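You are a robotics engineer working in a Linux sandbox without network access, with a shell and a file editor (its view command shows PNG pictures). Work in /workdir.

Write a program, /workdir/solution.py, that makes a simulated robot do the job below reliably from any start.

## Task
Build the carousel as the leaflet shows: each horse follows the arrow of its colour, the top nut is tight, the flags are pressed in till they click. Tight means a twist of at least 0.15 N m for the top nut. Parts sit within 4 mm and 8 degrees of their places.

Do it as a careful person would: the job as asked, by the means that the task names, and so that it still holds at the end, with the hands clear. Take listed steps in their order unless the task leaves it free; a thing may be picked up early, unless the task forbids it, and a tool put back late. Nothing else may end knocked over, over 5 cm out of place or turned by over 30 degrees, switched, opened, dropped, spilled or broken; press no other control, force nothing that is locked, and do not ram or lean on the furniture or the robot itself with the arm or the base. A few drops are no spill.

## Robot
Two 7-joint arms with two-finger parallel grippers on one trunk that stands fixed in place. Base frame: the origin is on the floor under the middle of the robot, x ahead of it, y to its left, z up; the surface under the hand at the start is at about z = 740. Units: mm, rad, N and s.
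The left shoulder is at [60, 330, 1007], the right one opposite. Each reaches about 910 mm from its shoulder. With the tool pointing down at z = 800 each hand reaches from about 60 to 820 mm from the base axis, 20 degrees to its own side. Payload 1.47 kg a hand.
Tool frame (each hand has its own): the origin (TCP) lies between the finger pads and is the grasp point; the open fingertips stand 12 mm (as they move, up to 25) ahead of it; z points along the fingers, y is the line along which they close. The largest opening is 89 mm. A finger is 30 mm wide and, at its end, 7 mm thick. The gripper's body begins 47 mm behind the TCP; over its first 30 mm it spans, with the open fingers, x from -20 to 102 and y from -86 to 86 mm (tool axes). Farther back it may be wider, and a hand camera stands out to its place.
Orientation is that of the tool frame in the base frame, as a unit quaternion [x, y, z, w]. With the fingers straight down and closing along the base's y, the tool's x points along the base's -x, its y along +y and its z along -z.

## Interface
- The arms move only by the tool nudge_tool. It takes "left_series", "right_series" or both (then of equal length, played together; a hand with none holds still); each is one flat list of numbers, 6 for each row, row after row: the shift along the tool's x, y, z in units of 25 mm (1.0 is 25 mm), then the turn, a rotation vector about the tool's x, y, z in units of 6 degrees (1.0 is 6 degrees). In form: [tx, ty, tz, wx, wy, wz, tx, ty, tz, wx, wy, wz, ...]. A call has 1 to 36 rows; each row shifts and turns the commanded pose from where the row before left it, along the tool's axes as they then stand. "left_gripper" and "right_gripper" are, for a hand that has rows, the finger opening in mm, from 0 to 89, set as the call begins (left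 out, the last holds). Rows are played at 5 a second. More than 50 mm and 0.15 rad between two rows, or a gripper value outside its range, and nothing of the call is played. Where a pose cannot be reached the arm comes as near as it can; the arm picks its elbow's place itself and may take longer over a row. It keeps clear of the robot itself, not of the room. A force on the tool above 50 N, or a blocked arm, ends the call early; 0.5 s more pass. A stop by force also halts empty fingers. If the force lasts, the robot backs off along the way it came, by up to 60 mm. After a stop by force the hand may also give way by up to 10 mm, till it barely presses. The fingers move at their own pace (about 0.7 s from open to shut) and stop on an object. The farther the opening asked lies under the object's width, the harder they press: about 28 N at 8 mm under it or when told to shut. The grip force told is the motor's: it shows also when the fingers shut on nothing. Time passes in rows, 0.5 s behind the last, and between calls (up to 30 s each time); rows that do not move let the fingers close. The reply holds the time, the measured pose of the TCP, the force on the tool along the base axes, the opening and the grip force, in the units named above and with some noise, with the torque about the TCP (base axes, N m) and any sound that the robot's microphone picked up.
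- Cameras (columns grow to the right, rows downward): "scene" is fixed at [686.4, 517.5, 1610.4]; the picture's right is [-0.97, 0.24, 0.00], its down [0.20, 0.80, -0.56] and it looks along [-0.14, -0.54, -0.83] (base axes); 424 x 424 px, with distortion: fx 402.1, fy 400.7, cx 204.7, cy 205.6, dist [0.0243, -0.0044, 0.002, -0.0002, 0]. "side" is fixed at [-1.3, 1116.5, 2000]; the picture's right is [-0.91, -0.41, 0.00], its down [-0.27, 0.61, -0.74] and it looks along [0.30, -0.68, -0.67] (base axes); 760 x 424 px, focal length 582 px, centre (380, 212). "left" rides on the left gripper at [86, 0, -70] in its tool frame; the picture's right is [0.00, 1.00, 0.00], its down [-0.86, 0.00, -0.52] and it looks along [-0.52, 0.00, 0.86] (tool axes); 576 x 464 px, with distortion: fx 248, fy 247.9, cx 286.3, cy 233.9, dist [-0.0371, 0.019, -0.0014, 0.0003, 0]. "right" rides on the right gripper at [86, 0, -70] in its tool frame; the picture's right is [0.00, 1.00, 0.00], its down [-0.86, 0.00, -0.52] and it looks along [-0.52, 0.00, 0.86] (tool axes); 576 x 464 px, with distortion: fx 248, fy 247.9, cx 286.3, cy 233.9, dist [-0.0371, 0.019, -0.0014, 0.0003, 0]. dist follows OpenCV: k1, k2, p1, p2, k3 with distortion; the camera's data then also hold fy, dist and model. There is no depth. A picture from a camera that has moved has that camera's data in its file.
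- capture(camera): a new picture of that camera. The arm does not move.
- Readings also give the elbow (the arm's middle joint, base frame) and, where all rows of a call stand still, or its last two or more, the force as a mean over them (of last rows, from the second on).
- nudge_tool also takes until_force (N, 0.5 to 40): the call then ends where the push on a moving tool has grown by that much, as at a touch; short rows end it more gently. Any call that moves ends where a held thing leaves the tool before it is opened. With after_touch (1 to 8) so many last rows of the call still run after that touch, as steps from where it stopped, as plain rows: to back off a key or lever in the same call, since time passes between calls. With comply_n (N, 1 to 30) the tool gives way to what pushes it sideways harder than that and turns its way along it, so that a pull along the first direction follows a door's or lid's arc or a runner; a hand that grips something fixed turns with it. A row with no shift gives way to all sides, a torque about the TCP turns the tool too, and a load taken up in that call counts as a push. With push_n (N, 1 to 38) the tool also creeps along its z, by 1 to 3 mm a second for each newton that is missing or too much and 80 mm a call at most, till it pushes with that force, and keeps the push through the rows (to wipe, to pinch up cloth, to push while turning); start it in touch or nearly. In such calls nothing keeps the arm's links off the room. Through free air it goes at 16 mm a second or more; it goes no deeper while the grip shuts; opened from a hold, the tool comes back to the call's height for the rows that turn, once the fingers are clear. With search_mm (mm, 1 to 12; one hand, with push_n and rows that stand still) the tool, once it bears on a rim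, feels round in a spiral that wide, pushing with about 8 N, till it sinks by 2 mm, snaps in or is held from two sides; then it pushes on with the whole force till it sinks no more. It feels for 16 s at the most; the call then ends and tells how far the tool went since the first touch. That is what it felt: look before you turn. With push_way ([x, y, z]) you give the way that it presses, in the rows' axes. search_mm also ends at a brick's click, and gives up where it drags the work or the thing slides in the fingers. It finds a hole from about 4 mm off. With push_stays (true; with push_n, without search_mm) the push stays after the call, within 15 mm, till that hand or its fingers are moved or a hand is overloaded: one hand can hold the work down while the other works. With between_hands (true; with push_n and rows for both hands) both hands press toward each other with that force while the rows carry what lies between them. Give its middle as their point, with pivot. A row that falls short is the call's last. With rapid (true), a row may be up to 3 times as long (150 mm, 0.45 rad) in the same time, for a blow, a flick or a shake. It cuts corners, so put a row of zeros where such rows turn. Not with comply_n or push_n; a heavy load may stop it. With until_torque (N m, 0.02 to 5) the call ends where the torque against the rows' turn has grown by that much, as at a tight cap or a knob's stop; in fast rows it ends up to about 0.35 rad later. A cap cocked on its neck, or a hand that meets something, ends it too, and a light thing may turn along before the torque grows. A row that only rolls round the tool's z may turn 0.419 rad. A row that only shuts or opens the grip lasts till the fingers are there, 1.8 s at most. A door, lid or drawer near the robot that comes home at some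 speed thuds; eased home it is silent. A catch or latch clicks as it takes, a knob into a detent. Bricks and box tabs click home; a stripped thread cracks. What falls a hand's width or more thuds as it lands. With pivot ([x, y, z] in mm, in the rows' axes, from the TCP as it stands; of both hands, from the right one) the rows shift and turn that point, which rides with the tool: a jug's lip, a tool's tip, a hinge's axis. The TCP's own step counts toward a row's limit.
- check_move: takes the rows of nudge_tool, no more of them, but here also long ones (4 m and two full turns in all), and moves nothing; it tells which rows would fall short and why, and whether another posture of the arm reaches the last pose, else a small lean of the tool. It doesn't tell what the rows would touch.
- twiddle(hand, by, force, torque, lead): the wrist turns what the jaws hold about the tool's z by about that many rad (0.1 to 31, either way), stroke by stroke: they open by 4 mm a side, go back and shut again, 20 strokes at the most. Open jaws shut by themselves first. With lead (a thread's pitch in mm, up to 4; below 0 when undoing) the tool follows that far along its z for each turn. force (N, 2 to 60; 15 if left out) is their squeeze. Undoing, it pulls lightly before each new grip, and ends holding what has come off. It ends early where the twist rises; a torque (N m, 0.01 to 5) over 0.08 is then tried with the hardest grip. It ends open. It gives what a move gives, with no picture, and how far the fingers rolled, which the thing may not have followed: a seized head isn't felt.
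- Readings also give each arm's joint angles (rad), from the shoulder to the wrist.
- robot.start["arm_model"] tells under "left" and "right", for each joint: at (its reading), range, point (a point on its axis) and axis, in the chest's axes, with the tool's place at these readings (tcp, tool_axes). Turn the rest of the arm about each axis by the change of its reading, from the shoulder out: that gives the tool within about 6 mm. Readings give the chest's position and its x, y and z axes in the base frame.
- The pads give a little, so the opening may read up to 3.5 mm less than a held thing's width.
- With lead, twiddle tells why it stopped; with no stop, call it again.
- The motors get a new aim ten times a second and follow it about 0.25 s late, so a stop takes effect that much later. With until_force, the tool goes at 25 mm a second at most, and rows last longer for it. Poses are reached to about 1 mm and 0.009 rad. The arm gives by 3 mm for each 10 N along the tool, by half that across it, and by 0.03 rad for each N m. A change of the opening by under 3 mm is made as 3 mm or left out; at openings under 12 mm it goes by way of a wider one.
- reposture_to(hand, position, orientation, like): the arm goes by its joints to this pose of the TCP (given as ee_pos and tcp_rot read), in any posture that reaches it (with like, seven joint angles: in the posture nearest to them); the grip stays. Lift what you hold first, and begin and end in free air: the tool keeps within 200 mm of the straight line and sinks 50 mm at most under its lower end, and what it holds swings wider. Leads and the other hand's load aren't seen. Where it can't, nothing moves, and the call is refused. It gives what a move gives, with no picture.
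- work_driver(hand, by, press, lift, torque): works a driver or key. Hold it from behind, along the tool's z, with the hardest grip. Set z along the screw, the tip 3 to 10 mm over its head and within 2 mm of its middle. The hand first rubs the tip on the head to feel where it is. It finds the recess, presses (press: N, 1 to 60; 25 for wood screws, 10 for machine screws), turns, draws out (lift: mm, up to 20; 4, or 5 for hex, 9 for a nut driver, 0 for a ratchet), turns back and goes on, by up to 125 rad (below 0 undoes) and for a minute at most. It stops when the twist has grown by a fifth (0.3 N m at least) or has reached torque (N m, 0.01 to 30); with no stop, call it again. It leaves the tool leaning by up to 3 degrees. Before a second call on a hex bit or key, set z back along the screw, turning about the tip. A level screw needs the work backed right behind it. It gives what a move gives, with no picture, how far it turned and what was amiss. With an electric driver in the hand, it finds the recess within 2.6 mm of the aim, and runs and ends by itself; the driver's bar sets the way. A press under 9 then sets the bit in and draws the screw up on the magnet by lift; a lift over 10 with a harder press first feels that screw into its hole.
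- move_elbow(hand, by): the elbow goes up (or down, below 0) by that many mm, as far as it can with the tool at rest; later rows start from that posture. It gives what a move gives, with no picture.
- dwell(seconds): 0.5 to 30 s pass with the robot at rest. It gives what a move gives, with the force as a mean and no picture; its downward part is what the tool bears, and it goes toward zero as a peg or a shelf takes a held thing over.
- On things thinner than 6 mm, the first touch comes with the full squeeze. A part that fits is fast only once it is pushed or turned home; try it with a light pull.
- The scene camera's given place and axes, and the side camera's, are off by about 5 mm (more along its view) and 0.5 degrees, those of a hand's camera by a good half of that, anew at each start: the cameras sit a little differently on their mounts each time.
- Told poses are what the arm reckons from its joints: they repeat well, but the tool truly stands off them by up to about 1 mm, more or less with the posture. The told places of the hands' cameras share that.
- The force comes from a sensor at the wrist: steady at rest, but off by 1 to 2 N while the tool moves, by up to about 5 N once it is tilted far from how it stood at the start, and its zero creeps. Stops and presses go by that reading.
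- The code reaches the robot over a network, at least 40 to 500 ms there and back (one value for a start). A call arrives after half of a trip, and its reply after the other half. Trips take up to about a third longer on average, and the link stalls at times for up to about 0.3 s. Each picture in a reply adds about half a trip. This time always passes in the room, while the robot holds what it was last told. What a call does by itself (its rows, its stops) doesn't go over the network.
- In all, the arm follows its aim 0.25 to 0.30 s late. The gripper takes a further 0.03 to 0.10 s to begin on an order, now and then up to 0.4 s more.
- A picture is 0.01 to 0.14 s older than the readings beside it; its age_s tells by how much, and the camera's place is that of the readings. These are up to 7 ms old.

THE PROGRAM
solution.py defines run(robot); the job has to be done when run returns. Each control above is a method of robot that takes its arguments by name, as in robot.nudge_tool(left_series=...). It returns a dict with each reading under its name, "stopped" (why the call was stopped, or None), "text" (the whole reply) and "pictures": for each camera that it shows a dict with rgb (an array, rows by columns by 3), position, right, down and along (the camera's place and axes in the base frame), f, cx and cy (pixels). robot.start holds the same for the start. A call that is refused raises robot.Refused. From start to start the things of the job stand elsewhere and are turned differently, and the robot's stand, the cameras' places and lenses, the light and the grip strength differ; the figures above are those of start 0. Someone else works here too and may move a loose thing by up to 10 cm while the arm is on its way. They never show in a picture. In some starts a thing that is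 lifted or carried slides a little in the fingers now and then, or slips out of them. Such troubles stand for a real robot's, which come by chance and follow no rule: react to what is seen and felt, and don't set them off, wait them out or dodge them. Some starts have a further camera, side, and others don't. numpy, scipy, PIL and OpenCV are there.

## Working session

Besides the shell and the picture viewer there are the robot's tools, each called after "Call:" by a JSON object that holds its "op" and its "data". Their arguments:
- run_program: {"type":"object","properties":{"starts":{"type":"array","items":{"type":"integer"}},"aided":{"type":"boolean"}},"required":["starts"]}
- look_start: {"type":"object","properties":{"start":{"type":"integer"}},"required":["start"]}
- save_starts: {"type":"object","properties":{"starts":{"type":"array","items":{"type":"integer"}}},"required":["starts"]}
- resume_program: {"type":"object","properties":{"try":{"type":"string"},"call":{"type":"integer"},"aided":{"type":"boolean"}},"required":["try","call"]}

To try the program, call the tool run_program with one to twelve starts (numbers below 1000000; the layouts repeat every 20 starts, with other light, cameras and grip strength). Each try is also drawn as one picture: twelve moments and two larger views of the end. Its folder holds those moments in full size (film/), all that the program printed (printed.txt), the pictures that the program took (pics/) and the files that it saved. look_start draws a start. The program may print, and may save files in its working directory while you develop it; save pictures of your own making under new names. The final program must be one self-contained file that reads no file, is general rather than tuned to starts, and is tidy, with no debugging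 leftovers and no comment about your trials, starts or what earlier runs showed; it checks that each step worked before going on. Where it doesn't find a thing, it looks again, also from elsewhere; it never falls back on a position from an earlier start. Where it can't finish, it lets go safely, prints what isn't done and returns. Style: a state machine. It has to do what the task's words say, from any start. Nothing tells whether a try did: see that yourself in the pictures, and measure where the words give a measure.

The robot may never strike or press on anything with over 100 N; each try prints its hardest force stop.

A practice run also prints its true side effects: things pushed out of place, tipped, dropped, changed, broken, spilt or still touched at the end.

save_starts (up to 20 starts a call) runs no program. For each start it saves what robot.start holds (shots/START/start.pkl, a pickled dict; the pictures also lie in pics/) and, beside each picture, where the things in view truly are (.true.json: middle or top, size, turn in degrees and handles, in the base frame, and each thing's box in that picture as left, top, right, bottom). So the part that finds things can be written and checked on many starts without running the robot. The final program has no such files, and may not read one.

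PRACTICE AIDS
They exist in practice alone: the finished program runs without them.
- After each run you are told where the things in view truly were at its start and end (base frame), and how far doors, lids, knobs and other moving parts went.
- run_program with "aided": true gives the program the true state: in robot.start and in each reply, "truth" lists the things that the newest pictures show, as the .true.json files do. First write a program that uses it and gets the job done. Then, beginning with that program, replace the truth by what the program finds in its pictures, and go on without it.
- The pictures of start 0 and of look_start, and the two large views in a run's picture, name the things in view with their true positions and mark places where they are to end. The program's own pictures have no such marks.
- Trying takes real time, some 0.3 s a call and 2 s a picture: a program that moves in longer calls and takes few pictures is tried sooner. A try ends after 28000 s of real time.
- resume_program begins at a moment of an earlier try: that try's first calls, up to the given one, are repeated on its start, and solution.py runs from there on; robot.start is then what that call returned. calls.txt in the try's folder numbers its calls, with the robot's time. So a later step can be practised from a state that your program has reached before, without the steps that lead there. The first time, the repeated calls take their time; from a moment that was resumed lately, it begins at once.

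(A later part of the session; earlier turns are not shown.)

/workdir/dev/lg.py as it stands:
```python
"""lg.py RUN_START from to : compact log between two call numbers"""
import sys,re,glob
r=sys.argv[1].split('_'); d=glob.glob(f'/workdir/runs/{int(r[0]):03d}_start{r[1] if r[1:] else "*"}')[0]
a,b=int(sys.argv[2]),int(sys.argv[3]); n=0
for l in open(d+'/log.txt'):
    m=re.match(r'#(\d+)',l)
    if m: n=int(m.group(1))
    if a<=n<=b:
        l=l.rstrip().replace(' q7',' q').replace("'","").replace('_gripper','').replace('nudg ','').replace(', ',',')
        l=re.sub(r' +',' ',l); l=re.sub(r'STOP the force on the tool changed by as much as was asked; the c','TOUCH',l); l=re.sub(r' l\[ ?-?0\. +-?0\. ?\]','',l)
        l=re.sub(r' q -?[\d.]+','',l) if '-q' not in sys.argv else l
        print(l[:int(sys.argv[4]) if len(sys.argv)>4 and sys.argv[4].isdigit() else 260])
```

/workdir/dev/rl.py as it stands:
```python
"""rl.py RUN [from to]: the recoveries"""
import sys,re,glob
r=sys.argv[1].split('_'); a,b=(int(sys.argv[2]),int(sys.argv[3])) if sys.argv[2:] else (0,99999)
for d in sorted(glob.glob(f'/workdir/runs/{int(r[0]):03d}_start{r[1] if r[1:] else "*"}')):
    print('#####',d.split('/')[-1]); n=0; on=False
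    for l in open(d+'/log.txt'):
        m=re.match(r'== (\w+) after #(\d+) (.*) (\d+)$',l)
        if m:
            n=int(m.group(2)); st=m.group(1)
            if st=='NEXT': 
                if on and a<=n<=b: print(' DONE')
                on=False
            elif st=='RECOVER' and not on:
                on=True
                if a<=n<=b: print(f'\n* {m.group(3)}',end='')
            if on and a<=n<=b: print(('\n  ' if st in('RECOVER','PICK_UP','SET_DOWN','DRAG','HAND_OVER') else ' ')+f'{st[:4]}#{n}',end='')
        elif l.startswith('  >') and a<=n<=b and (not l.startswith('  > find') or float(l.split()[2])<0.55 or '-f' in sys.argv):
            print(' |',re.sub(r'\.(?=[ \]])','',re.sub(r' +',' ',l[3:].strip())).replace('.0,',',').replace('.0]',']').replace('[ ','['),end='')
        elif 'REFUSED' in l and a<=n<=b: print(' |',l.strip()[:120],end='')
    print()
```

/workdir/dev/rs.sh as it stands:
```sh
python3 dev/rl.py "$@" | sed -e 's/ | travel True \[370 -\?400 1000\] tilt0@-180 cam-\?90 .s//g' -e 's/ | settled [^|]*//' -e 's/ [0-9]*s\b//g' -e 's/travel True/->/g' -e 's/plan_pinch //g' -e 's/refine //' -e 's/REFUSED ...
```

Call:
{"op": "run_program", "data": {"starts": [100,101,102,103,104,105,106,107], "aided": false}}

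```text
start 100: the program ran to its end; ended at 922 s after 434 calls; force stops 0; side effects: none; picture: runs/029_start100/film.png
truly, at the start (base frame, mm): striped column middle [578.0, -305.0, 793.0], turned -90.0 degrees; pink horse middle [483.0, 335.0, 800.0], turned -90.0 degrees; white horse middle [568.0, 255.0, 800.0], turned -90.0 degrees; teal horse middle [483.0, 255.0, 800.0], turned -90.0 degrees; pink horse middle [483.0, 175.0, 800.0], turned -90.0 degrees; white horse middle [568.0, 335.0, 800.0], turned -90.0 degrees; teal horse middle [568.0, 175.0, 800.0], turned -90.0 degrees; canopy disc middle [663.0, -185.0, 772.0], turned -90.0 degrees; striped roof middle [503.0, -165.0, 770.0], turned -90.0 degrees; top nut middle [488.0, -290.0, 766.0], turned 90.0 degrees; flag peg middle [658.0, 343.0, 774.0], turned -90.0 degrees; flag peg middle [658.0, 301.0, 774.0], turned -90.0 degrees; flag peg middle [658.0, 259.0, 774.0], turned -90.0 degrees; flag peg middle [658.0, 217.0, 774.0], turned -90.0 degrees; flag peg middle [658.0, 175.0, 774.0], turned -90.0 degrees; flag peg middle [658.0, 133.0, 774.0], turned -90.0 degrees
truly, at the end (base frame, mm): striped column middle [607.0, 28.0, 812.0], turned -102.0 degrees; pink horse middle [554.0, 34.0, 804.0], turned -96.0 degrees; white horse middle [575.0, -14.0, 804.0], turned -36.0 degrees; teal horse middle [585.0, 77.0, 804.0], turned -156.0 degrees; pink horse middle [659.0, 23.0, 804.0], turned 84.0 degrees; white horse middle [638.0, 72.0, 804.0], turned 144.0 degrees; teal horse middle [628.0, -20.0, 804.0], turned 24.0 degrees; canopy disc middle [606.0, 29.0, 867.0], turned -97.0 degrees; striped roof middle [606.0, 29.0, 885.0], turned -97.0 degrees; top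 nut middle [606.0, 29.0, 923.0], turned 178.0 degrees; flag peg middle [542.0, 30.0, 879.0], turned -98.0 degrees; flag peg middle [580.0, 81.0, 879.0], turned -97.0 degrees; flag peg middle [644.0, 73.0, 879.0], turned -93.0 degrees; flag peg middle [670.0, 15.0, 879.0], turned -91.0 degrees; flag peg middle [630.0, -37.0, 879.0], turned -100.0 degrees; flag peg middle [567.0, -29.0, 879.0], turned -99.0 degrees
The carousel is built.
calls 434 real 1952 sim 921.9

start 101: the program ran to its end; ended at 1326 s after 626 calls; force stops 0; side effects: none; picture: runs/029_start101/film.png
truly, at the start (base frame, mm): striped column middle [578.0, -305.0, 793.0], turned -90.0 degrees; pink horse middle [483.0, 335.0, 800.0], turned -90.0 degrees; white horse middle [568.0, 255.0, 800.0], turned -90.0 degrees; teal horse middle [483.0, 255.0, 800.0], turned -90.0 degrees; pink horse middle [483.0, 175.0, 800.0], turned -90.0 degrees; white horse middle [568.0, 335.0, 800.0], turned -90.0 degrees; teal horse middle [568.0, 175.0, 800.0], turned -90.0 degrees; canopy disc middle [663.0, -185.0, 772.0], turned -90.0 degrees; striped roof middle [503.0, -165.0, 770.0], turned -90.0 degrees; top nut middle [488.0, -290.0, 766.0], turned 90.0 degrees; flag peg middle [658.0, 343.0, 774.0], turned -90.0 degrees; flag peg middle [658.0, 301.0, 774.0], turned -90.0 degrees; flag peg middle [658.0, 259.0, 774.0], turned -90.0 degrees; flag peg middle [658.0, 217.0, 774.0], turned -90.0 degrees; flag peg middle [658.0, 175.0, 774.0], turned -90.0 degrees; flag peg middle [658.0, 133.0, 774.0], turned -90.0 degrees
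truly, at the end (base frame, mm): striped column middle [597.0, 27.0, 812.0], turned -100.0 degrees; pink horse middle [545.0, 36.0, 804.0], turned -101.0 degrees; white horse middle [562.0, -14.0, 804.0], turned -41.0 degrees; teal horse middle [579.0, 76.0, 804.0], turned -160.0 degrees; pink horse middle [649.0, 16.0, 804.0], turned 79.0 degrees; white horse middle [631.0, 66.0, 804.0], turned 139.0 degrees; teal horse middle [615.0, -24.0, 804.0], turned 19.0 degrees; canopy disc middle [596.0, 27.0, 867.0], turned -100.0 degrees; striped roof middle [597.0, 27.0, 885.0], turned -99.0 degrees; top nut middle [597.0, 26.0, 923.0], turned -90.0 degrees; flag peg middle [532.0, 31.0, 879.0], turned -97.0 degrees; flag peg middle [573.0, 80.0, 879.0], turned -97.0 degrees; flag peg middle [637.0, 69.0, 879.0], turned -93.0 degrees; flag peg middle [659.0, 9.0, 879.0], turned -97.0 degrees; flag peg middle [618.0, -40.0, 879.0], turned -97.0 degrees; flag peg middle [554.0, -29.0, 879.0], turned -102.0 degrees
The carousel is built.
calls 626 real 2391 sim 1325.9

start 102: the program ran to its end; ended at 929 s after 428 calls; force stops 0; side effects: none; picture: runs/029_start102/film.png
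truly, at the start (base frame, mm): striped column middle [578.0, -305.0, 793.0], turned -90.0 degrees; pink horse middle [483.0, 335.0, 800.0], turned -90.0 degrees; white horse middle [568.0, 255.0, 800.0], turned -90.0 degrees; teal horse middle [483.0, 255.0, 800.0], turned -90.0 degrees; pink horse middle [483.0, 175.0, 800.0], turned -90.0 degrees; white horse middle [568.0, 335.0, 800.0], turned -90.0 degrees; teal horse middle [568.0, 175.0, 800.0], turned -90.0 degrees; canopy disc middle [663.0, -185.0, 772.0], turned -90.0 degrees; striped roof middle [503.0, -165.0, 770.0], turned -90.0 degrees; top nut middle [488.0, -290.0, 766.0], turned 90.0 degrees; flag peg middle [658.0, 343.0, 774.0], turned -90.0 degrees; flag peg middle [658.0, 301.0, 774.0], turned -90.0 degrees; flag peg middle [658.0, 259.0, 774.0], turned -90.0 degrees; flag peg middle [658.0, 217.0, 774.0], turned -90.0 degrees; flag peg middle [658.0, 175.0, 774.0], turned -90.0 degrees; flag peg middle [658.0, 133.0, 774.0], turned -90.0 degrees
truly, at the end (base frame, mm): striped column middle [606.0, 16.0, 812.0], turned -91.0 degrees; pink horse middle [552.0, 18.0, 804.0], turned -92.0 degrees; white horse middle [577.0, -28.0, 804.0], turned -32.0 degrees; teal horse middle [580.0, 63.0, 804.0], turned -152.0 degrees; pink horse middle [658.0, 15.0, 804.0], turned 88.0 degrees; white horse middle [633.0, 61.0, 804.0], turned 148.0 degrees; teal horse middle [630.0, -30.0, 804.0], turned 28.0 degrees; canopy disc middle [605.0, 17.0, 867.0], turned -93.0 degrees; striped roof middle [606.0, 17.0, 885.0], turned -92.0 degrees; top nut middle [605.0, 17.0, 923.0], turned 170.0 degrees; flag peg middle [542.0, 13.0, 879.0], turned -89.0 degrees; flag peg middle [576.0, 67.0, 879.0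], turned -90.0 degrees; flag peg middle [640.0, 64.0, 879.0], turned -88.0 degrees; flag peg middle [669.0, 7.0, 879.0], turned -92.0 degrees; flag peg middle [635.0, -47.0, 879.0], turned -91.0 degrees; flag peg middle [570.0, -44.0, 879.0], turned -95.0 degrees
The carousel is built.
calls 428 real 1904 sim 928.6

start 103: the program ran to its end; ended at 874 s after 441 calls; force stops 0; side effects: none; picture: runs/029_start103/film.png
truly, at the start (base frame, mm): striped column middle [578.0, -305.0, 793.0], turned -90.0 degrees; pink horse middle [483.0, 335.0, 800.0], turned -90.0 degrees; white horse middle [568.0, 255.0, 800.0], turned -90.0 degrees; teal horse middle [483.0, 255.0, 800.0], turned -90.0 degrees; pink horse middle [483.0, 175.0, 800.0], turned -90.0 degrees; white horse middle [568.0, 335.0, 800.0], turned -90.0 degrees; teal horse middle [568.0, 175.0, 800.0], turned -90.0 degrees; canopy disc middle [663.0, -185.0, 772.0], turned -90.0 degrees; striped roof middle [503.0, -165.0, 770.0], turned -90.0 degrees; top nut middle [488.0, -290.0, 766.0], turned 90.0 degrees; flag peg middle [658.0, 343.0, 774.0], turned -90.0 degrees; flag peg middle [658.0, 301.0, 774.0], turned -90.0 degrees; flag peg middle [658.0, 259.0, 774.0], turned -90.0 degrees; flag peg middle [658.0, 217.0, 774.0], turned -90.0 degrees; flag peg middle [658.0, 175.0, 774.0], turned -90.0 degrees; flag peg middle [658.0, 133.0, 774.0], turned -90.0 degrees
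truly, at the end (base frame, mm): striped column middle [600.0, 17.0, 812.0], turned -96.0 degrees; pink horse middle [547.0, 21.0, 804.0], turned -95.0 degrees; white horse middle [570.0, -27.0, 804.0], turned -35.0 degrees; teal horse middle [578.0, 65.0, 804.0], turned -155.0 degrees; pink horse middle [653.0, 12.0, 804.0], turned 85.0 degrees; white horse middle [631.0, 60.0, 804.0], turned 145.0 degrees; teal horse middle [623.0, -31.0, 804.0], turned 25.0 degrees; canopy disc middle [601.0, 18.0, 867.0], turned -95.0 degrees; striped roof middle [601.0, 18.0, 885.0], turned -94.0 degrees; top nut middle [600.0, 17.0, 923.0], turned -84.0 degrees; flag peg middle [536.0, 16.0, 879.0], turned -97.0 degrees; flag peg middle [573.0, 68.0, 879.0], turned -92.0 degrees; flag peg middle [637.0, 63.0, 879.0], turned -92.0 degrees; flag peg middle [664.0, 5.0, 879.0], turned -92.0 degrees; flag peg middle [627.0, -47.0, 879.0], turned -97.0 degrees; flag peg middle [564.0, -42.0, 879.0], turned -92.0 degrees
The carousel is built.
calls 441 real 1887 sim 874.2

start 104: the program ran to its end; ended at 979 s after 441 calls; force stops 0; side effects: none; picture: runs/029_start104/film.png
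truly, at the start (base frame, mm): striped column middle [578.0, -305.0, 793.0], turned -90.0 degrees; pink horse middle [483.0, 335.0, 800.0], turned -90.0 degrees; white horse middle [568.0, 255.0, 800.0], turned -90.0 degrees; teal horse middle [483.0, 255.0, 800.0], turned -90.0 degrees; pink horse middle [483.0, 175.0, 800.0], turned -90.0 degrees; white horse middle [568.0, 335.0, 800.0], turned -90.0 degrees; teal horse middle [568.0, 175.0, 800.0], turned -90.0 degrees; canopy disc middle [663.0, -185.0, 772.0], turned -90.0 degrees; striped roof middle [503.0, -165.0, 770.0], turned -90.0 degrees; top nut middle [488.0, -290.0, 766.0], turned 90.0 degrees; flag peg middle [658.0, 343.0, 774.0], turned -90.0 degrees; flag peg middle [658.0, 301.0, 774.0], turned -90.0 degrees; flag peg middle [658.0, 259.0, 774.0], turned -90.0 degrees; flag peg middle [658.0, 217.0, 774.0], turned -90.0 degrees; flag peg middle [658.0, 175.0, 774.0], turned -90.0 degrees; flag peg middle [658.0, 133.0, 774.0], turned -90.0 degrees
truly, at the end (base frame, mm): striped column middle [598.0, 19.0, 812.0], turned -99.0 degrees; pink horse middle [545.0, 28.0, 804.0], turned -100.0 degrees; white horse middle [563.0, -22.0, 804.0], turned -40.0 degrees; teal horse middle [579.0, 68.0, 804.0], turned -160.0 degrees; pink horse middle [650.0, 9.0, 804.0], turned 80.0 degrees; white horse middle [631.0, 59.0, 804.0], turned 140.0 degrees; teal horse middle [616.0, -31.0, 804.0], turned 20.0 degrees; canopy disc middle [598.0, 19.0, 867.0], turned -100.0 degrees; striped roof middle [597.0, 18.0, 885.0], turned -101.0 degrees; top nut middle [597.0, 19.0, 923.0], turned 151.0 degrees; flag peg middle [534.0, 23.0, 879.0], turned -100.0 degrees; flag peg middle [575.0, 72.0, 879.0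], turned -99.0 degrees; flag peg middle [638.0, 61.0, 879.0], turned -101.0 degrees; flag peg middle [660.0, 1.0, 879.0], turned -95.0 degrees; flag peg middle [618.0, -48.0, 879.0], turned -99.0 degrees; flag peg middle [555.0, -36.0, 879.0], turned -103.0 degrees
The carousel is built.
calls 441 real 1997 sim 979.0

start 105: the program ran to its end; ended at 964 s after 457 calls; force stops 0; side effects: none; picture: runs/029_start105/film.png
truly, at the start (base frame, mm): striped column middle [578.0, -305.0, 793.0], turned -90.0 degrees; pink horse middle [483.0, 335.0, 800.0], turned -90.0 degrees; white horse middle [568.0, 255.0, 800.0], turned -90.0 degrees; teal horse middle [483.0, 255.0, 800.0], turned -90.0 degrees; pink horse middle [483.0, 175.0, 800.0], turned -90.0 degrees; white horse middle [568.0, 335.0, 800.0], turned -90.0 degrees; teal horse middle [568.0, 175.0, 800.0], turned -90.0 degrees; canopy disc middle [663.0, -185.0, 772.0], turned -90.0 degrees; striped roof middle [503.0, -165.0, 770.0], turned -90.0 degrees; top nut middle [488.0, -290.0, 766.0], turned 90.0 degrees; flag peg middle [658.0, 343.0, 774.0], turned -90.0 degrees; flag peg middle [658.0, 301.0, 774.0], turned -90.0 degrees; flag peg middle [658.0, 259.0, 774.0], turned -90.0 degrees; flag peg middle [658.0, 217.0, 774.0], turned -90.0 degrees; flag peg middle [658.0, 175.0, 774.0], turned -90.0 degrees; flag peg middle [658.0, 133.0, 774.0], turned -90.0 degrees
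truly, at the end (base frame, mm): striped column middle [599.0, 20.0, 812.0], turned -97.0 degrees; pink horse middle [546.0, 26.0, 804.0], turned -97.0 degrees; white horse middle [567.0, -23.0, 804.0], turned -37.0 degrees; teal horse middle [578.0, 68.0, 804.0], turned -157.0 degrees; pink horse middle [652.0, 13.0, 804.0], turned 83.0 degrees; white horse middle [631.0, 62.0, 804.0], turned 143.0 degrees; teal horse middle [620.0, -29.0, 804.0], turned 23.0 degrees; canopy disc middle [600.0, 20.0, 867.0], turned -96.0 degrees; striped roof middle [600.0, 20.0, 885.0], turned -96.0 degrees; top nut middle [599.0, 19.0, 923.0], turned -86.0 degrees; flag peg middle [536.0, 20.0, 879.0], turned -94.0 degrees; flag peg middle [574.0, 72.0, 879.0], turned -93.0 degrees; flag peg middle [637.0, 65.0, 879.0], turned -93.0 degrees; flag peg middle [663.0, 6.0, 879.0], turned -94.0 degrees; flag peg middle [624.0, -45.0, 879.0], turned -100.0 degrees; flag peg middle [561.0, -38.0, 879.0], turned -99.0 degrees
The carousel is built.
calls 457 real 2033 sim 963.4

start 106: the program ran to its end; ended at 887 s after 459 calls; force stops 0; side effects: none; picture: runs/029_start106/film.png
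truly, at the start (base frame, mm): striped column middle [578.0, -305.0, 793.0], turned -90.0 degrees; pink horse middle [483.0, 335.0, 800.0], turned -90.0 degrees; white horse middle [568.0, 255.0, 800.0], turned -90.0 degrees; teal horse middle [483.0, 255.0, 800.0], turned -90.0 degrees; pink horse middle [483.0, 175.0, 800.0], turned -90.0 degrees; white horse middle [568.0, 335.0, 800.0], turned -90.0 degrees; teal horse middle [568.0, 175.0, 800.0], turned -90.0 degrees; canopy disc middle [663.0, -185.0, 772.0], turned -90.0 degrees; striped roof middle [503.0, -165.0, 770.0], turned -90.0 degrees; top nut middle [488.0, -290.0, 766.0], turned 90.0 degrees; flag peg middle [658.0, 343.0, 774.0], turned -90.0 degrees; flag peg middle [658.0, 301.0, 774.0], turned -90.0 degrees; flag peg middle [658.0, 259.0, 774.0], turned -90.0 degrees; flag peg middle [658.0, 217.0, 774.0], turned -90.0 degrees; flag peg middle [658.0, 175.0, 774.0], turned -90.0 degrees; flag peg middle [658.0, 133.0, 774.0], turned -90.0 degrees
truly, at the end (base frame, mm): striped column middle [599.0, 23.0, 812.0], turned -96.0 degrees; pink horse middle [547.0, 28.0, 804.0], turned -96.0 degrees; white horse middle [568.0, -21.0, 804.0], turned -36.0 degrees; teal horse middle [578.0, 71.0, 804.0], turned -156.0 degrees; pink horse middle [653.0, 17.0, 804.0], turned 84.0 degrees; white horse middle [631.0, 65.0, 804.0], turned 143.0 degrees; teal horse middle [621.0, -26.0, 804.0], turned 24.0 degrees; canopy disc middle [600.0, 23.0, 867.0], turned -96.0 degrees; striped roof middle [600.0, 22.0, 885.0], turned -96.0 degrees; top nut middle [600.0, 22.0, 923.0], turned -86.0 degrees; flag peg middle [536.0, 22.0, 879.0], turned -93.0 degrees; flag peg middle [574.0, 74.0, 879.0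], turned -94.0 degrees; flag peg middle [637.0, 68.0, 879.0], turned -98.0 degrees; flag peg middle [663.0, 9.0, 879.0], turned -93.0 degrees; flag peg middle [625.0, -43.0, 879.0], turned -99.0 degrees; flag peg middle [561.0, -36.0, 879.0], turned -99.0 degrees
The carousel is built.
calls 459 real 1891 sim 886.8

start 107: the program ran to its end; ended at 969 s after 437 calls; force stops 0; side effects: none; picture: runs/029_start107/film.png
truly, at the start (base frame, mm): striped column middle [578.0, -305.0, 793.0], turned -90.0 degrees; pink horse middle [483.0, 335.0, 800.0], turned -90.0 degrees; white horse middle [568.0, 255.0, 800.0], turned -90.0 degrees; teal horse middle [483.0, 255.0, 800.0], turned -90.0 degrees; pink horse middle [483.0, 175.0, 800.0], turned -90.0 degrees; white horse middle [568.0, 335.0, 800.0], turned -90.0 degrees; teal horse middle [568.0, 175.0, 800.0], turned -90.0 degrees; canopy disc middle [663.0, -185.0, 772.0], turned -90.0 degrees; striped roof middle [503.0, -165.0, 770.0], turned -90.0 degrees; top nut middle [488.0, -290.0, 766.0], turned 90.0 degrees; flag peg middle [658.0, 343.0, 774.0], turned -90.0 degrees; flag peg middle [658.0, 301.0, 774.0], turned -90.0 degrees; flag peg middle [658.0, 259.0, 774.0], turned -90.0 degrees; flag peg middle [658.0, 217.0, 774.0], turned -90.0 degrees; flag peg middle [658.0, 175.0, 774.0], turned -90.0 degrees; flag peg middle [658.0, 133.0, 774.0], turned -90.0 degrees
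truly, at the end (base frame, mm): striped column middle [594.0, 24.0, 812.0], turned -96.0 degrees; pink horse middle [541.0, 31.0, 804.0], turned -97.0 degrees; white horse middle [562.0, -18.0, 804.0], turned -37.0 degrees; teal horse middle [573.0, 73.0, 804.0], turned -157.0 degrees; pink horse middle [647.0, 18.0, 804.0], turned 83.0 degrees; white horse middle [626.0, 67.0, 804.0], turned 143.0 degrees; teal horse middle [615.0, -23.0, 804.0], turned 23.0 degrees; canopy disc middle [594.0, 25.0, 867.0], turned -97.0 degrees; striped roof middle [594.0, 24.0, 885.0], turned -97.0 degrees; top nut middle [594.0, 25.0, 923.0], turned 159.0 degrees; flag peg middle [658.0, 343.0, 774.0], turned -90.0 degrees; flag peg middle [658.0, 301.0, 774.0], turned -92.0 degrees; flag peg middle [633.0, 68.0, 879.0], turned -89.0 degrees; flag peg middle [656.0, 10.0, 879.0], turned -100.0 degrees; flag peg middle [618.0, -41.0, 879.0], turned -99.0 degrees; flag peg middle [554.0, -33.0, 879.0], turned -99.0 degrees
Stopped: the carousel is not to be seen
Not done: flag, flag
calls 437 real 1916 sim 968.9
```

```bash
cd /workdir; python3 dev/lg.py 29_107 335 440 190 | grep -E "locate|==|measure|PIC|climb|fit" | tail -70; sh dev/rs.sh 29
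```

```text
== NEXT after #362 flag 4
== APPROACH after #362 flag 4
#366 PIC left
 climb flag 0.72 [657.48 223.16 753.13] y-72.0 d [-1.83 -0.3 0. ]
 fit flag 30 [657.76 223.52 753.13] y-71.8 d [0.28 0.36 0. ]
#370 PIC left
 climb flag 0.84 [658.74 223.52 753.13] y-89.5 d [0.98 0. 0. ]
 fit flag 40 [658.87 223.42 753.13] y-96.7 d [ 0.14 -0.11 0. ]
#372 PIC left
 climb flag 0.85 [658.81 223.79 753.13] y-91.3 d [-0.07 0.37 0. ]
 fit flag 42 [658.4 223.82 753.13] y-94.2 d [-0.4 0.03 0. ]
== GRASP after #372 flag 4
#375 PIC left
 climb flag 0.87 [658.4 225.65 753.13] y-94.2 d [0. 1.83 0. ]
 fit flag 26 [658.45 225.18 753.13] y-94.2 d [ 0.04 -0.47 -0. ]
== CARRY after #378 flag 4
#381 PIC left
 locate canopy disc 94 (first 94 max 94) [593.71 16.61 856.8 ] y-7.6 d [ 0.16 -0.33 -0. ] True
 measure_grip flag 29 (first 23 max 33) [657.05 5.51 914.69] y-98.1 l[-0.08 0.03] d [-0.06 -2.05 -2.12] grip [ 5.72 0.23 48.69] sw [0.36 0.05]
== AIM after #381 flag 4
#383 PIC left
 locate canopy disc 64 (first 64 max 64) [593.82 16.11 856.8 ] y-7.5 d [ 0.1 -0.5 -0. ] True
 measure_grip flag 31 (first 27 max 35) [657.3 7.56 879.65] y-97.7 l[-0.01 0.36] d [ 0.04 -0.03 -0.02] grip [ 5.69 0.27 48.71] sw [ 0.51 -0.07]
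== INSERT after #383 flag 4
== RELEASE after #387 flag 4
== CHECK after #389 flag 4
#390 PIC left
 locate canopy disc 72 (first 30 max 72) [596.56 14.99 856.8 ] y-2.1 d [ 2.74 -1.12 -0. ] True
 climb flag 0.59 [661.19 13.7 856.8 ] y-98.1 d [0.68 1.08 0. ]
== NEXT after #390 flag 3
== APPROACH after #390 flag 3
#394 PIC left
 climb flag 0.83 [658.79 265.61 753.13] y-92.7 d [0.76 1.2 0. ]
 fit flag 43 [658.49 265.7 753.13] y-96.3 d [-0.31 0.09 0. ]
== GRASP after #394 flag 3
#397 PIC left
 climb flag 0.84 [658.49 267.84 753.13] y-96.3 d [0. 2.14 0. ]
 fit flag 22 [658.26 267. 753.13] y-96.3 d [-0.22 -0.84 -0. ]
== CARRY after #400 flag 3
#403 PIC left
 locate canopy disc 61 (first 61 max 62) [596.78 15.71 856.8 ] y-2.0 d [ 0.22 0.72 -0. ] True
 measure_grip flag 28 (first 28 max 33) [631.33 69.5 916.99] y-92.2 l[0.16 0.15] d [ 0.17 0.07 -0.05] grip [ 6.96 0.17 46.44] sw [0.07 0.07]
== AIM after #403 flag 3
#405 PIC left
 locate canopy disc 43 (first 43 max 49) [596.29 15.3 856.8 ] y-1.9 d [-0.5 -0.41 -0. ] True
 measure_grip flag 33 (first 27 max 34) [631.38 68.88 878.25] y-91.8 l[-0.12 5.84] d [ 0.09 -1.72 -0.67] grip [ 5.24 0.31 47.11] sw [ 6. -0.15]
#407 PIC left
 locate canopy disc 52 (first 52 max 56) [596.63 15.1 856.8 ] y-2.0 d [ 0.35 -0.2 -0. ] True
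 measure_grip flag 35 (first 22 max 35) [630.87 65.48 870.77] y-91.7 l[0.01 0.7 ] d [-0.07 -4.65 -8.87] grip [-0.31 0.37 55.45] sw [6.68 0.07]
#409 PIC left
 locate canopy disc 57 (first 57 max 58) [596.23 15.34 856.8 ] y-2.0 d [-0.4 0.23 -0. ] True
 measure_grip flag 24 (first 24 max 29) [630.9 76.2 888.81] y-91.7 l[-0.35 -6.57] d [-0.14 6.19 9.77] grip [ 6.96 0.09 46.45] sw [0.06 0.07]
== INSERT after #409 flag 3
== RELEASE after #414 flag 3
== CHECK after #416 flag 3
#417 PIC left
 locate canopy disc 40 (first 13 max 40) [594.48 26.1 856.8 ] y-5.3 d [-1.75 10.76 -0. ] True
 climb flag 0.67 [632.96 75.25 856.8 ] y-90.8 d [ 1.5 -3.08 0. ]
== NEXT after #417 flag 2
== APPROACH after #417 flag 2
#421 PIC left
 climb flag 0.8 [658.54 307.93 753.13] y-87.3 d [0.07 1.83 0. ]
 fit flag 41 [658.43 308.16 753.13] y-88.2 d [-0.11 0.23 -0. ]
== GRASP after #421 flag 2
#424 PIC left
 climb flag 0.83 [658.43 310.37 753.13] y-88.2 d [0. 2.2 0. ]
 fit flag 24 [658.38 310.02 753.13] y-88.2 d [-0.05 -0.35 -0. ]
== CARRY after #427 flag 2
#430 PIC left
 locate canopy disc 33 (first 30 max 35) [594.48 26.1 856.8 ] y-5.3 d [0. 0. 0.] False
##### 029_start100

##### 029_start101

* pink horse
  RECO#105 | 0.85 [534 128 754] ax89@-125 y-35
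  PICK#123 | left [528 119 776] tilt0@-35 cam55 m35 w6 op20 rights False | -> [528 119 886] tilt0@-35 cam55
  SET_#130 | -> [464 -88 887] tilt0@33 cam-147
  RECO#138 | 0.84 [455 -94 757] ax93@33 y123
  PICK#158 | right [464 -88 776] tilt0@-57 cam-147 m35 w6 op20 rights True | -> [465 -88 886] tilt0@-57 cam-147
  HAND#165 | -> [420 0 960] tilt60@-90 cam-90 | -> [420 93 1079] tilt30@90 cam90 CARR#173 AIM#176 INSE#178 RELE#182 CHEC#184 DONE

* roof
  RECO#295 | 0.60 [597 20 882] ax1@-57 y-34

* flag
  RECO#469 | 0.91 [677 210 754] ax84@-85 y-175
  PICK#487 | NONE | left [690 188 778] tilt0@-180 cam0 m5 w44 op58 rights False | -> [690 188 888] tilt0@-180 cam0
  SET_#494 | -> [551 -147 888] tilt0@-118 cam-118
  RECO#502 | 0.93 [577 -143 756] ax93@160 y70
  PICK#522 | right [574 -142 778] tilt0@160 cam-20 m35 w12 op26 rights True | -> [574 -142 888] tilt0@160 cam-20
  HAND#529 | -> [420 0 960] tilt60@-90 cam-90 | -> [426 70 1041] tilt30@91 cam177 CARR#537 AIM#541 INSE#545 RELE#550 CHEC#552 DONE

##### 029_start102

##### 029_start103

##### 029_start104

##### 029_start105

##### 029_start106

##### 029_start107
```

```bash
cd /workdir; cat dev/ov.py dev/crop.py dev/sm.py; for s in 100 101 102 103 104 105 106 107; do echo $s $(grep "locate canopy" runs/029_start$s/log.txt | awk '{print $4}' | tr '\n' ' '); grep "cast" runs/029_start$s/log.txt; done; ls runs/029_start107/pics | tail -20
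```

```text
"""ov.py run[_start] calls... [-b box] [-c cols] [-p part] [-m margin] : overlays of the last fits per picture"""
exec(open('/workdir/dev/vt.py').read())
a=sys.argv[1:]
def opt(k,d):
    if k in a: i=a.index(k); v=a[i+1]; del a[i:i+2]; return v
    return d
box=int(opt('-b',400)); cols=int(opt('-c',4)); only=opt('-p',''); pad=int(opt('-m',20))
ims=[]
for n in map(int,a[1:]):
    v,last=runview(a[0],n); last={k:p for k,p in last.items() if only in k}
    im=show(v,[(PARTS[k].outline,p) for k,p in last.items()],box=box,pad=pad) if last else cv2.resize(v.rgb.astype(np.uint8)[::-1,::-1,::-1],None,fx=box/576,fy=box/576)
    cv2.putText(im,str(n),(3,14),0,.5,(0,255,255)); ims.append(im)
sheet(ims,cols)
"""crop.py x0 y0 x1 y1 scale cols run_start:call ...  (pictures turned upright, pixel box in the raw picture) [-k classes]"""
exec(open('/workdir/dev/vt.py').read())
a=sys.argv[1:]; K='-k' in a
if K: a.remove('-k')
x0,y0,x1,y1=map(int,a[:4]); s=float(a[4]); ims=[]
for it in a[6:]:
    r,ns=it.split(':')
    for n in ns.split(','):
        v,_=runview(r,int(n))
        for src in ([np.clip(v.rgb*1.15,0,255).astype(np.uint8)[...,::-1]]+([classes(v)[::-1,::-1]] if K else [])):
            im=cv2.resize(src[y0:y1,x0:x1][::-1,::-1],None,fx=s,fy=s,interpolation=cv2.INTER_CUBIC); cv2.putText(im,r+':'+n,(3,14),0,.5,(0,255,255)); ims.append(im)
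sheet(ims,int(a[5]))
"""sm.py RUN : per part: inserts, searches, slides seen, weakest check"""
import sys,re,glob
for d in sorted(glob.glob(f'/workdir/runs/{int(sys.argv[1]):03d}_*'),key=lambda d:int(d.split('start')[1])):
    rows={}; st=None
    for l in open(d+'/log.txt'):
        m=re.match(r'== (\w+) after #(\d+) (.*) (\d+)$',l)
        if m:
            st=m.group(1); r=rows.setdefault(int(m.group(4)),dict(name=m.group(3),at=m.group(2),n={},s=0,z=[],c=[]))
            r['n'][st]=r['n'].get(st,0)+1
        if st is None: continue
        if 'search_mm' in l and r['name']!='flag': r['s']+=1
        m=re.search(r'measure_grip .* grip \[(.*?)\] sw \[(.*?)\]',l)
        if m: r['z'].append(float(m.group(1).split()[2]))
        m=re.search(r'climb .*? ([\d.]+) \[',l)
        if m and st=='CHECK': r['c'].append(float(m.group(1)))
    out=[]
    for k,r in rows.items():
        if not r['name'].strip(): continue
        hold=dict(column=100,disc=34.5,roof=54.5,nut=28,horse=99,flag=46)[r['name'].split()[-1]]
        f=[f"{s[:3]}{n}" for s,n in r['n'].items() if n>1 and s!='NEXT']+([f"srch{r['s']}"] if r['s'] else [])+([f"z{[round(z-hold) for z in r['z']]}"] if any(abs(z-hold)>2.5 for z in r['z']) else [])+([f"chk{r['c']}"] if r['c'] and (min(r['c'])<0.5 or len(r['c'])>1) else [])
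        if f: out.append(f"{r['name'].split()[-1]}{k}#{r['at']} "+' '.join(f))
    print(d.split('/')[-1],' | '.join(out))
100 152 94 143 147 133 146 76 57 74 69 65 70 52 69 106 67 98 65 70 69 67 46 71 68 27 53
    cast right [0.   0.05] mount [ 3.99  0.07  0.58 -0.27  0.11 -0.29] offset [0. 0. 0.]
    cast left [-0.07  0.08] mount [-0.35  0.53  0.41 -0.04 -0.02  0.06] offset [ 0.12 -0.28 -0.9 ]
101 169 105 161 174 170 173 106 147 153 129 139 127 105 117 132 100 75 128 112 101 118 76 77 83 81 43 49 83 69 89 69 88
    cast right [-0.01 -0.03] mount [-1.25  1.82 -0.51  0.05  0.28 -0.2 ] offset [0. 0. 0.]
    cast left [-0.   -0.03] mount [-0.67  1.21 -1.84 -0.08  0.27 -0.34] offset [ 1.44  0.19 -1.65]
102 172 103 144 124 131 150 114 126 67 127 137 134 122 129 99 97 118 85 78 78 81 81 77 93 71 38 42
    cast right [0.02 0.02] mount [ 2.03 -0.45  1.81  0.41 -0.19  0.31] offset [0. 0. 0.]
    cast left [ 0.06 -0.01] mount [ 2.96 -0.36 -3.78 -0.34  0.12 -0.19] offset [-0.32  1.92 -0.42]
103 168 112 100 142 126 136 135 159 118 87 107 128 119 103 116 127 92 100 112 85 76 77 79 77 72 57 67 78
    cast right [-0.01 -0.  ] mount [ 1.78 -0.06 -3.    0.05 -0.6   1.01] offset [0. 0. 0.]
    cast left [0.   0.03] mount [ 2.28 -0.31  0.61  0.09  0.02  0.43] offset [-0.44 -0.82 -1.5 ]
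104 156 109 150 153 133 148 115 91 116 123 127 92 89 120 123 130 106 57 111 85 83 84 78 87 76 82 79 98 74 86 92
    cast right [-0.07  0.06] mount [3.45 0.67 0.05 0.21 0.03 0.21] offset [0. 0. 0.]
    cast left [-0.03  0.04] mount [ 4.93  2.48 -0.08 -0.29 -0.15  0.49] offset [-0.48  0.17  0.19]
105 156 107 147 144 136 148 88 56 49 115 41 51 36 103 56 80 50 64 52 47 48 68 55 49 60 50 51 35 40 23 67
    cast right [-0.02  0.03] mount [ 2.18 -0.04 -0.11 -0.23  0.04  0.37] offset [0. 0. 0.]
    cast left [-0.06  0.06] mount [-1.6  -3.41  6.31  0.03 -0.09  0.32] offset [-0.25 -1.05 -0.23]
106 150 104 147 147 126 162 116 77 90 108 86 82 80 73 119 91 83 59 68 64 48 77 56 71 83 66 61 88 64 76
    cast right [-0.    0.01] mount [ 0.54  1.27 -4.4   0.15 -0.56  0.4 ] offset [0. 0. 0.]
    cast left [ 0.03 -0.01] mount [ 3.5   1.61  1.52 -0.14  0.09  0.18] offset [-0.81 -0.27  1.19]
107 173 104 103 139 142 128 150 86 45 43 51 88 50 49 94 64 72 61 43 52 57 40 33
    cast right [-0.06  0.07] mount [-4.03  4.28 -2.4   0.19 -0.1   0.32] offset [0. 0. 0.]
    cast left [-0.03  0.06] mount [ 0.99  1.77  4.88 -0.03 -0.1   0.17] offset [ 0.24 -0.02  0.06]
443_left.json
443_left.png
446_left.json
446_left.png
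452_left.json
452_left.png
454_left.json
454_left.png
456_left.json
456_left.png
458_left.json
458_left.png
467_left.json
467_left.png
471_left.json
471_left.png
474_left.json
474_left.png
481_left.json
481_left.png
```

```bash
cd /workdir; cat dev/vt.py; python3 dev/ov.py 29_107 381 390 403 405 417 430 -b 520 -c 3 -p disc
```

```text
import sys,json,time,glob,re,os
exec(open('/workdir/src/a_vision.py').read())
np.set_printoptions(precision=2,suppress=True,linewidth=200)
def load(f):
    d=json.load(open(f.replace('.png','.json'))); d['rgb']=cv2.imread(f)[...,::-1].copy(); return d
def V(f,mount=np.zeros(6),cast=None):
    p=load(f); return View(p,np.array(mount),np.zeros(2) if cast is None else cast)
def show(v,items,scale=4,box=None,pad=20):
    allp=np.concatenate([v.project(apply(pose,c)) for o,pose in items for _,c in o(apply(np.linalg.inv(pose),v.eye))])
    x0,y0=np.maximum(allp.min(0)-pad,0).astype(int); x1,y1=np.minimum(allp.max(0)+pad,[576,464]).astype(int)
    if box: 
        scale=box/max(x1-x0,y1-y0)
    im=cv2.resize(np.clip(v.rgb[y0:y1,x0:x1]*1.2,0,255).astype(np.uint8),None,fx=scale,fy=scale,interpolation=cv2.INTER_CUBIC)
    T=lambda p:tuple(np.round(((p-[x0,y0]+.5)*scale-.5)*8).astype(int))
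    for o,pose in items:
        for _,c in o(apply(np.linalg.inv(pose),v.eye)):
            for p in v.project(apply(pose,c)): cv2.circle(im,T(p),8,(0,0,255),-1,cv2.LINE_AA,3)
        for p in matches(v,o,pose,1.5)[1]: cv2.circle(im,T(p),6,(0,255,0),-1,cv2.LINE_AA,3)
    return im[::-1,::-1,::-1].copy()
def sheet(ims,cols,out='/workdir/v/a.png'):
    H=max(i.shape[0] for i in ims);W=max(i.shape[1] for i in ims)
    ims=[cv2.copyMakeBorder(i,0,H-i.shape[0],0,W-i.shape[1],0) for i in ims]
    while len(ims)%cols: ims.append(ims[0]*0)
    cv2.imwrite(out,np.vstack([np.hstack(ims[r:r+cols]) for r in range(0,len(ims),cols)]))
def classes(v):
    C=dict(teal=(0,200,200),mat=(0,90,0),white=(255,255,255),pink=(255,120,200),red=(255,0,0),wood=(110,80,50),gold=(200,140,0),yellow=(55,115,0),dark=(0,0,140))
    return np.clip(sum(v.maps[k][...,None]*np.array(c) for k,c in C.items()),0,255).astype(np.uint8)[::-1,::-1,::-1].copy()
def P(p): return f'{p[:3,3]} yaw {yaw_of(p):.1f} lean {np.degrees(p[:2,2])}'
CAM=np.eye(4); CAM[:3,:3]=np.array([[0,1,0],[-0.8564,0,-0.5163],[-0.5163,0,0.8564]]).T; CAM[:3,3]=[86,0,-70]
def tool(v): return v.told@np.linalg.inv(CAM)
def rundir(s):
    r=str(s).split('_'); return glob.glob(f'/workdir/runs/{int(r[0]):03d}_start{r[1] if r[1:] else "*"}')[0]
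def picfile(d,n):
    caps=[int(l.split()[0][1:]) for l in open(d+'/log.txt') if ' PIC ' in l]
    fs=sorted((f for f in glob.glob(d+'/pics/*.png') if not os.path.basename(f).startswith('000')),key=lambda f:int(os.path.basename(f).split('_')[0]))
    return fs[len(fs)-len(caps)+caps.index(n)]
def runview(s,n):
    import pickle
    d=rundir(s); f=picfile(d,n); side='left' if 'left' in f else 'right'
    txt=open(d+'/log.txt').read(); m=re.search('cast '+side+r' \[(.*?)\]',txt)
    v=V(f,cast=np.array(m.group(1).split(),float) if m else None); last={}
    for k,name,p,cam,sc in pickle.load(open(d+'/fits.pkl','rb')):
        if k==n: last[name]=p; v.camera=cam; v.eye=cam[:3,3]
    return v,last
PARTS={p.name:p for p in (BASE,COLUMN,DISC,ROOF,NUT,FLAG,*HORSES.values())}
```

View /workdir/v/a.png

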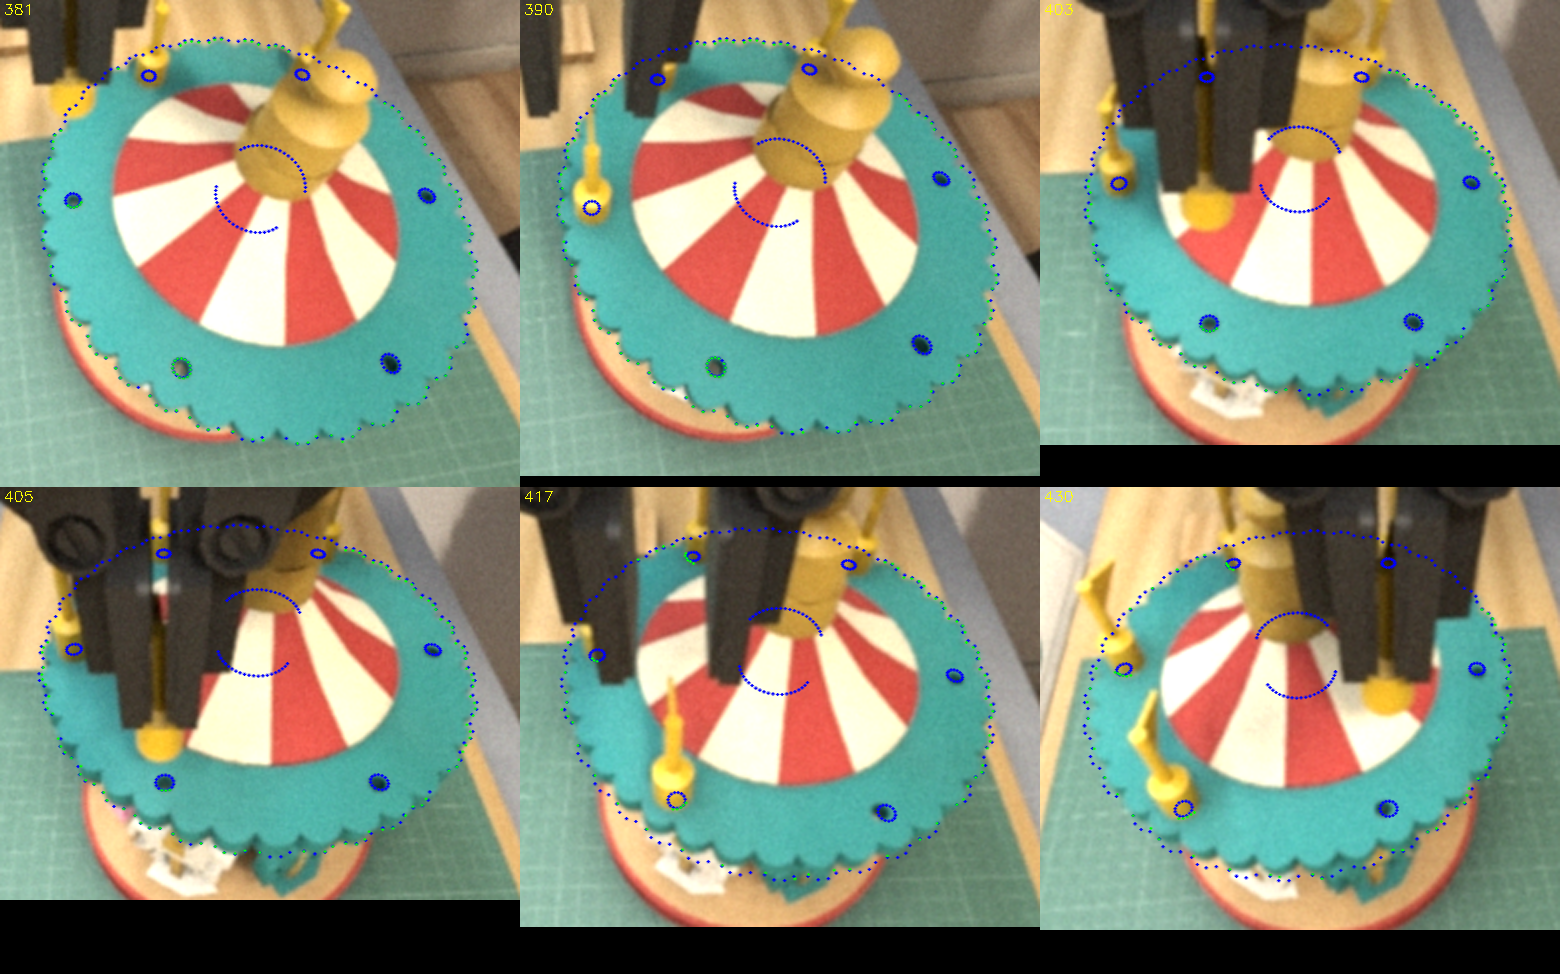

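```bash
cd /workdir; python3 dev/ov.py 29_107 381 383 403 405 407 409 -b 380 -c 3 -p flag -m 14; python3 dev/lg.py 29_107 383 418 210 | grep -vE "PIC|climb|fit " | grep -E "^#(38[3-9]|4(0[5-9]|1))|==" ; python3 dev/sm.py 29
```

```text
== INSERT after #383 flag 4
#384 843.2 l n3 {until_force: 3.5} [656.8,1.2,916.5] b82.3 [-0. -0.2] F [0.0,0.2,0.6] Mz -0.02 op 4.4
#385 844.3 l n1 [656.6,1.9,916.6] b82.3 [-0.1 -0.2] F [-0.2,0.4,0.5] Mz -0.02 op 4.4
#386 846.3 l n5 {until_force: 7.0} [656.1,2.0,908.7] b82.3 [-0. -0.2] F [0.1,0.1,0.3] Mz -0.01 op 4.4 TOUCH
#387 857.1 l n5 {push_n: 26,search_mm: 3} [659.2,6.2,902.8] b82.8 [-0.2 -0.8] F [-0.9,0.5,0.7] Mz -0.01 op 4.4 STOP it sank and bears again,or is held from two sides; the comm [the left tool went since the firs
== RELEASE after #387 flag 4
#388 859.4 l n2 {left: 15.0} [660.1,6.6,902.7] b82.8 [-0.2 -0.8] F [0.1,0.3,0.4] Mz -0.02 op 14.8
#389 861.3 l n4 [659.3,6.1,952.1] b82.8 [-0.3 -0.7] F [-0.4,0.4,0.4] Mz -0.02 op 14.8
== CHECK after #389 flag 4
== NEXT after #390 flag 3
== APPROACH after #390 flag 3
== GRASP after #394 flag 3
== CARRY after #400 flag 3
== AIM after #403 flag 3
#406 897.6 l n1 {until_force: 3.5} [630.5,60.0,926.0] b88.3 [-0.3 -6. ] F [-0.3,0.3,0.5] Mz -0.03 op 4.4
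#408 902.1 l n2 {until_force: 3.5} [630.5,63.9,934.2] b88.3 [-0.4 -6.6] F [-0.6,0.1,0.1] Mz -0.03 op 4.4
== INSERT after #409 flag 3
#410 907.0 l n4 {until_force: 3.5} [630.7,64.0,915.0] b88.2 [-0.1 0.2] F [-0.1,0.3,0.1] Mz -0.02 op 4.4
#411 908.1 l n1 [630.4,62.2,915.0] b88.2 [-0.1 0.1] F [-0.4,0.4,0.1] Mz -0.02 op 4.4
#412 909.2 l n1 [629.9,63.0,914.8] b88.2 [-0.1 0.1] F [-0.4,0.2,0.2] Mz -0.02 op 4.4
#413 910.8 l n5 {until_force: 7.0} [630.0,63.5,910.3] b88.2 [-0.1 0.1] F [-0.5,0.8,1.1] Mz -0.02 op 4.4 TOUCH
#414 921.4 l n5 {push_n: 26,search_mm: 3} [633.1,67.4,903.0] b88.5 [0.4 0.1] F [0.0,0.7,0.9] Mz -0.02 op 4.4 STOP it sank and bears again,or is held from two sides; the comm [the left tool went since the first 
== RELEASE after #414 flag 3
#415 922.9 l n2 {left: 15.0} [634.0,67.7,902.4] b88.5 [0.4 0.1] F [-0.1,0.5,0.2] Mz -0.02 op 14.8
#416 924.6 l n4 [633.3,67.6,951.3] b88.5 [0.4 0.1] F [-0.2,0.1,0.1] Mz -0.02 op 14.8
== CHECK after #416 flag 3
== NEXT after #417 flag 2
== APPROACH after #417 flag 2
#418 928.7 l n2 [633.4,67.8,998.7] b88.5 [0.5 0.2] F [-0.1,0.2,-0.1] Mz 0.0 op 14.8
029_start100 flag5#317 z[1, 7, 0, 0]
029_start101 horse13#93 CAR2 REC2 PIC2 srch1 | roof8#272 APP2 GRA2 CAR2 AIM2 INS2 REL2 CHE2 chk[0.9, 0.92, 0.91, 0.87] | flag4#457 CAR2 REC2 PIC2 z[3, 2, 2] | flag3#553 z[1, 5, 1, 1]
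029_start102 flag5#314 z[4, 0] | flag4#335 z[3, 0, 0] | flag1#404 chk[0.62, 0.59]
029_start103 
029_start104 flag5#317 z[1, 7, 5, 5] | flag4#344 z[10, 0, 0]
029_start105 column16#20 z[5, 0, 0] | horse12#115 z[3, 0, 0] | flag6#307 z[3, 1] | flag5#334 z[1, 5, 7] | flag4#357 z[3, 0, 0] | flag3#381 z[3, 0, 0] | flag2#404 z[1, 3, 1, 1] | flag1#430 z[0, 1, 3, 0]
029_start106 flag5#336 z[1, 7, 7] | flag4#360 z[7, 1, 1] | flag2#409 z[3, 0, 0]
029_start107 horse15#51 z[0, 5, 6] | flag4#362 z[3, 3] | flag3#390 z[0, 1, 9, 0]
```

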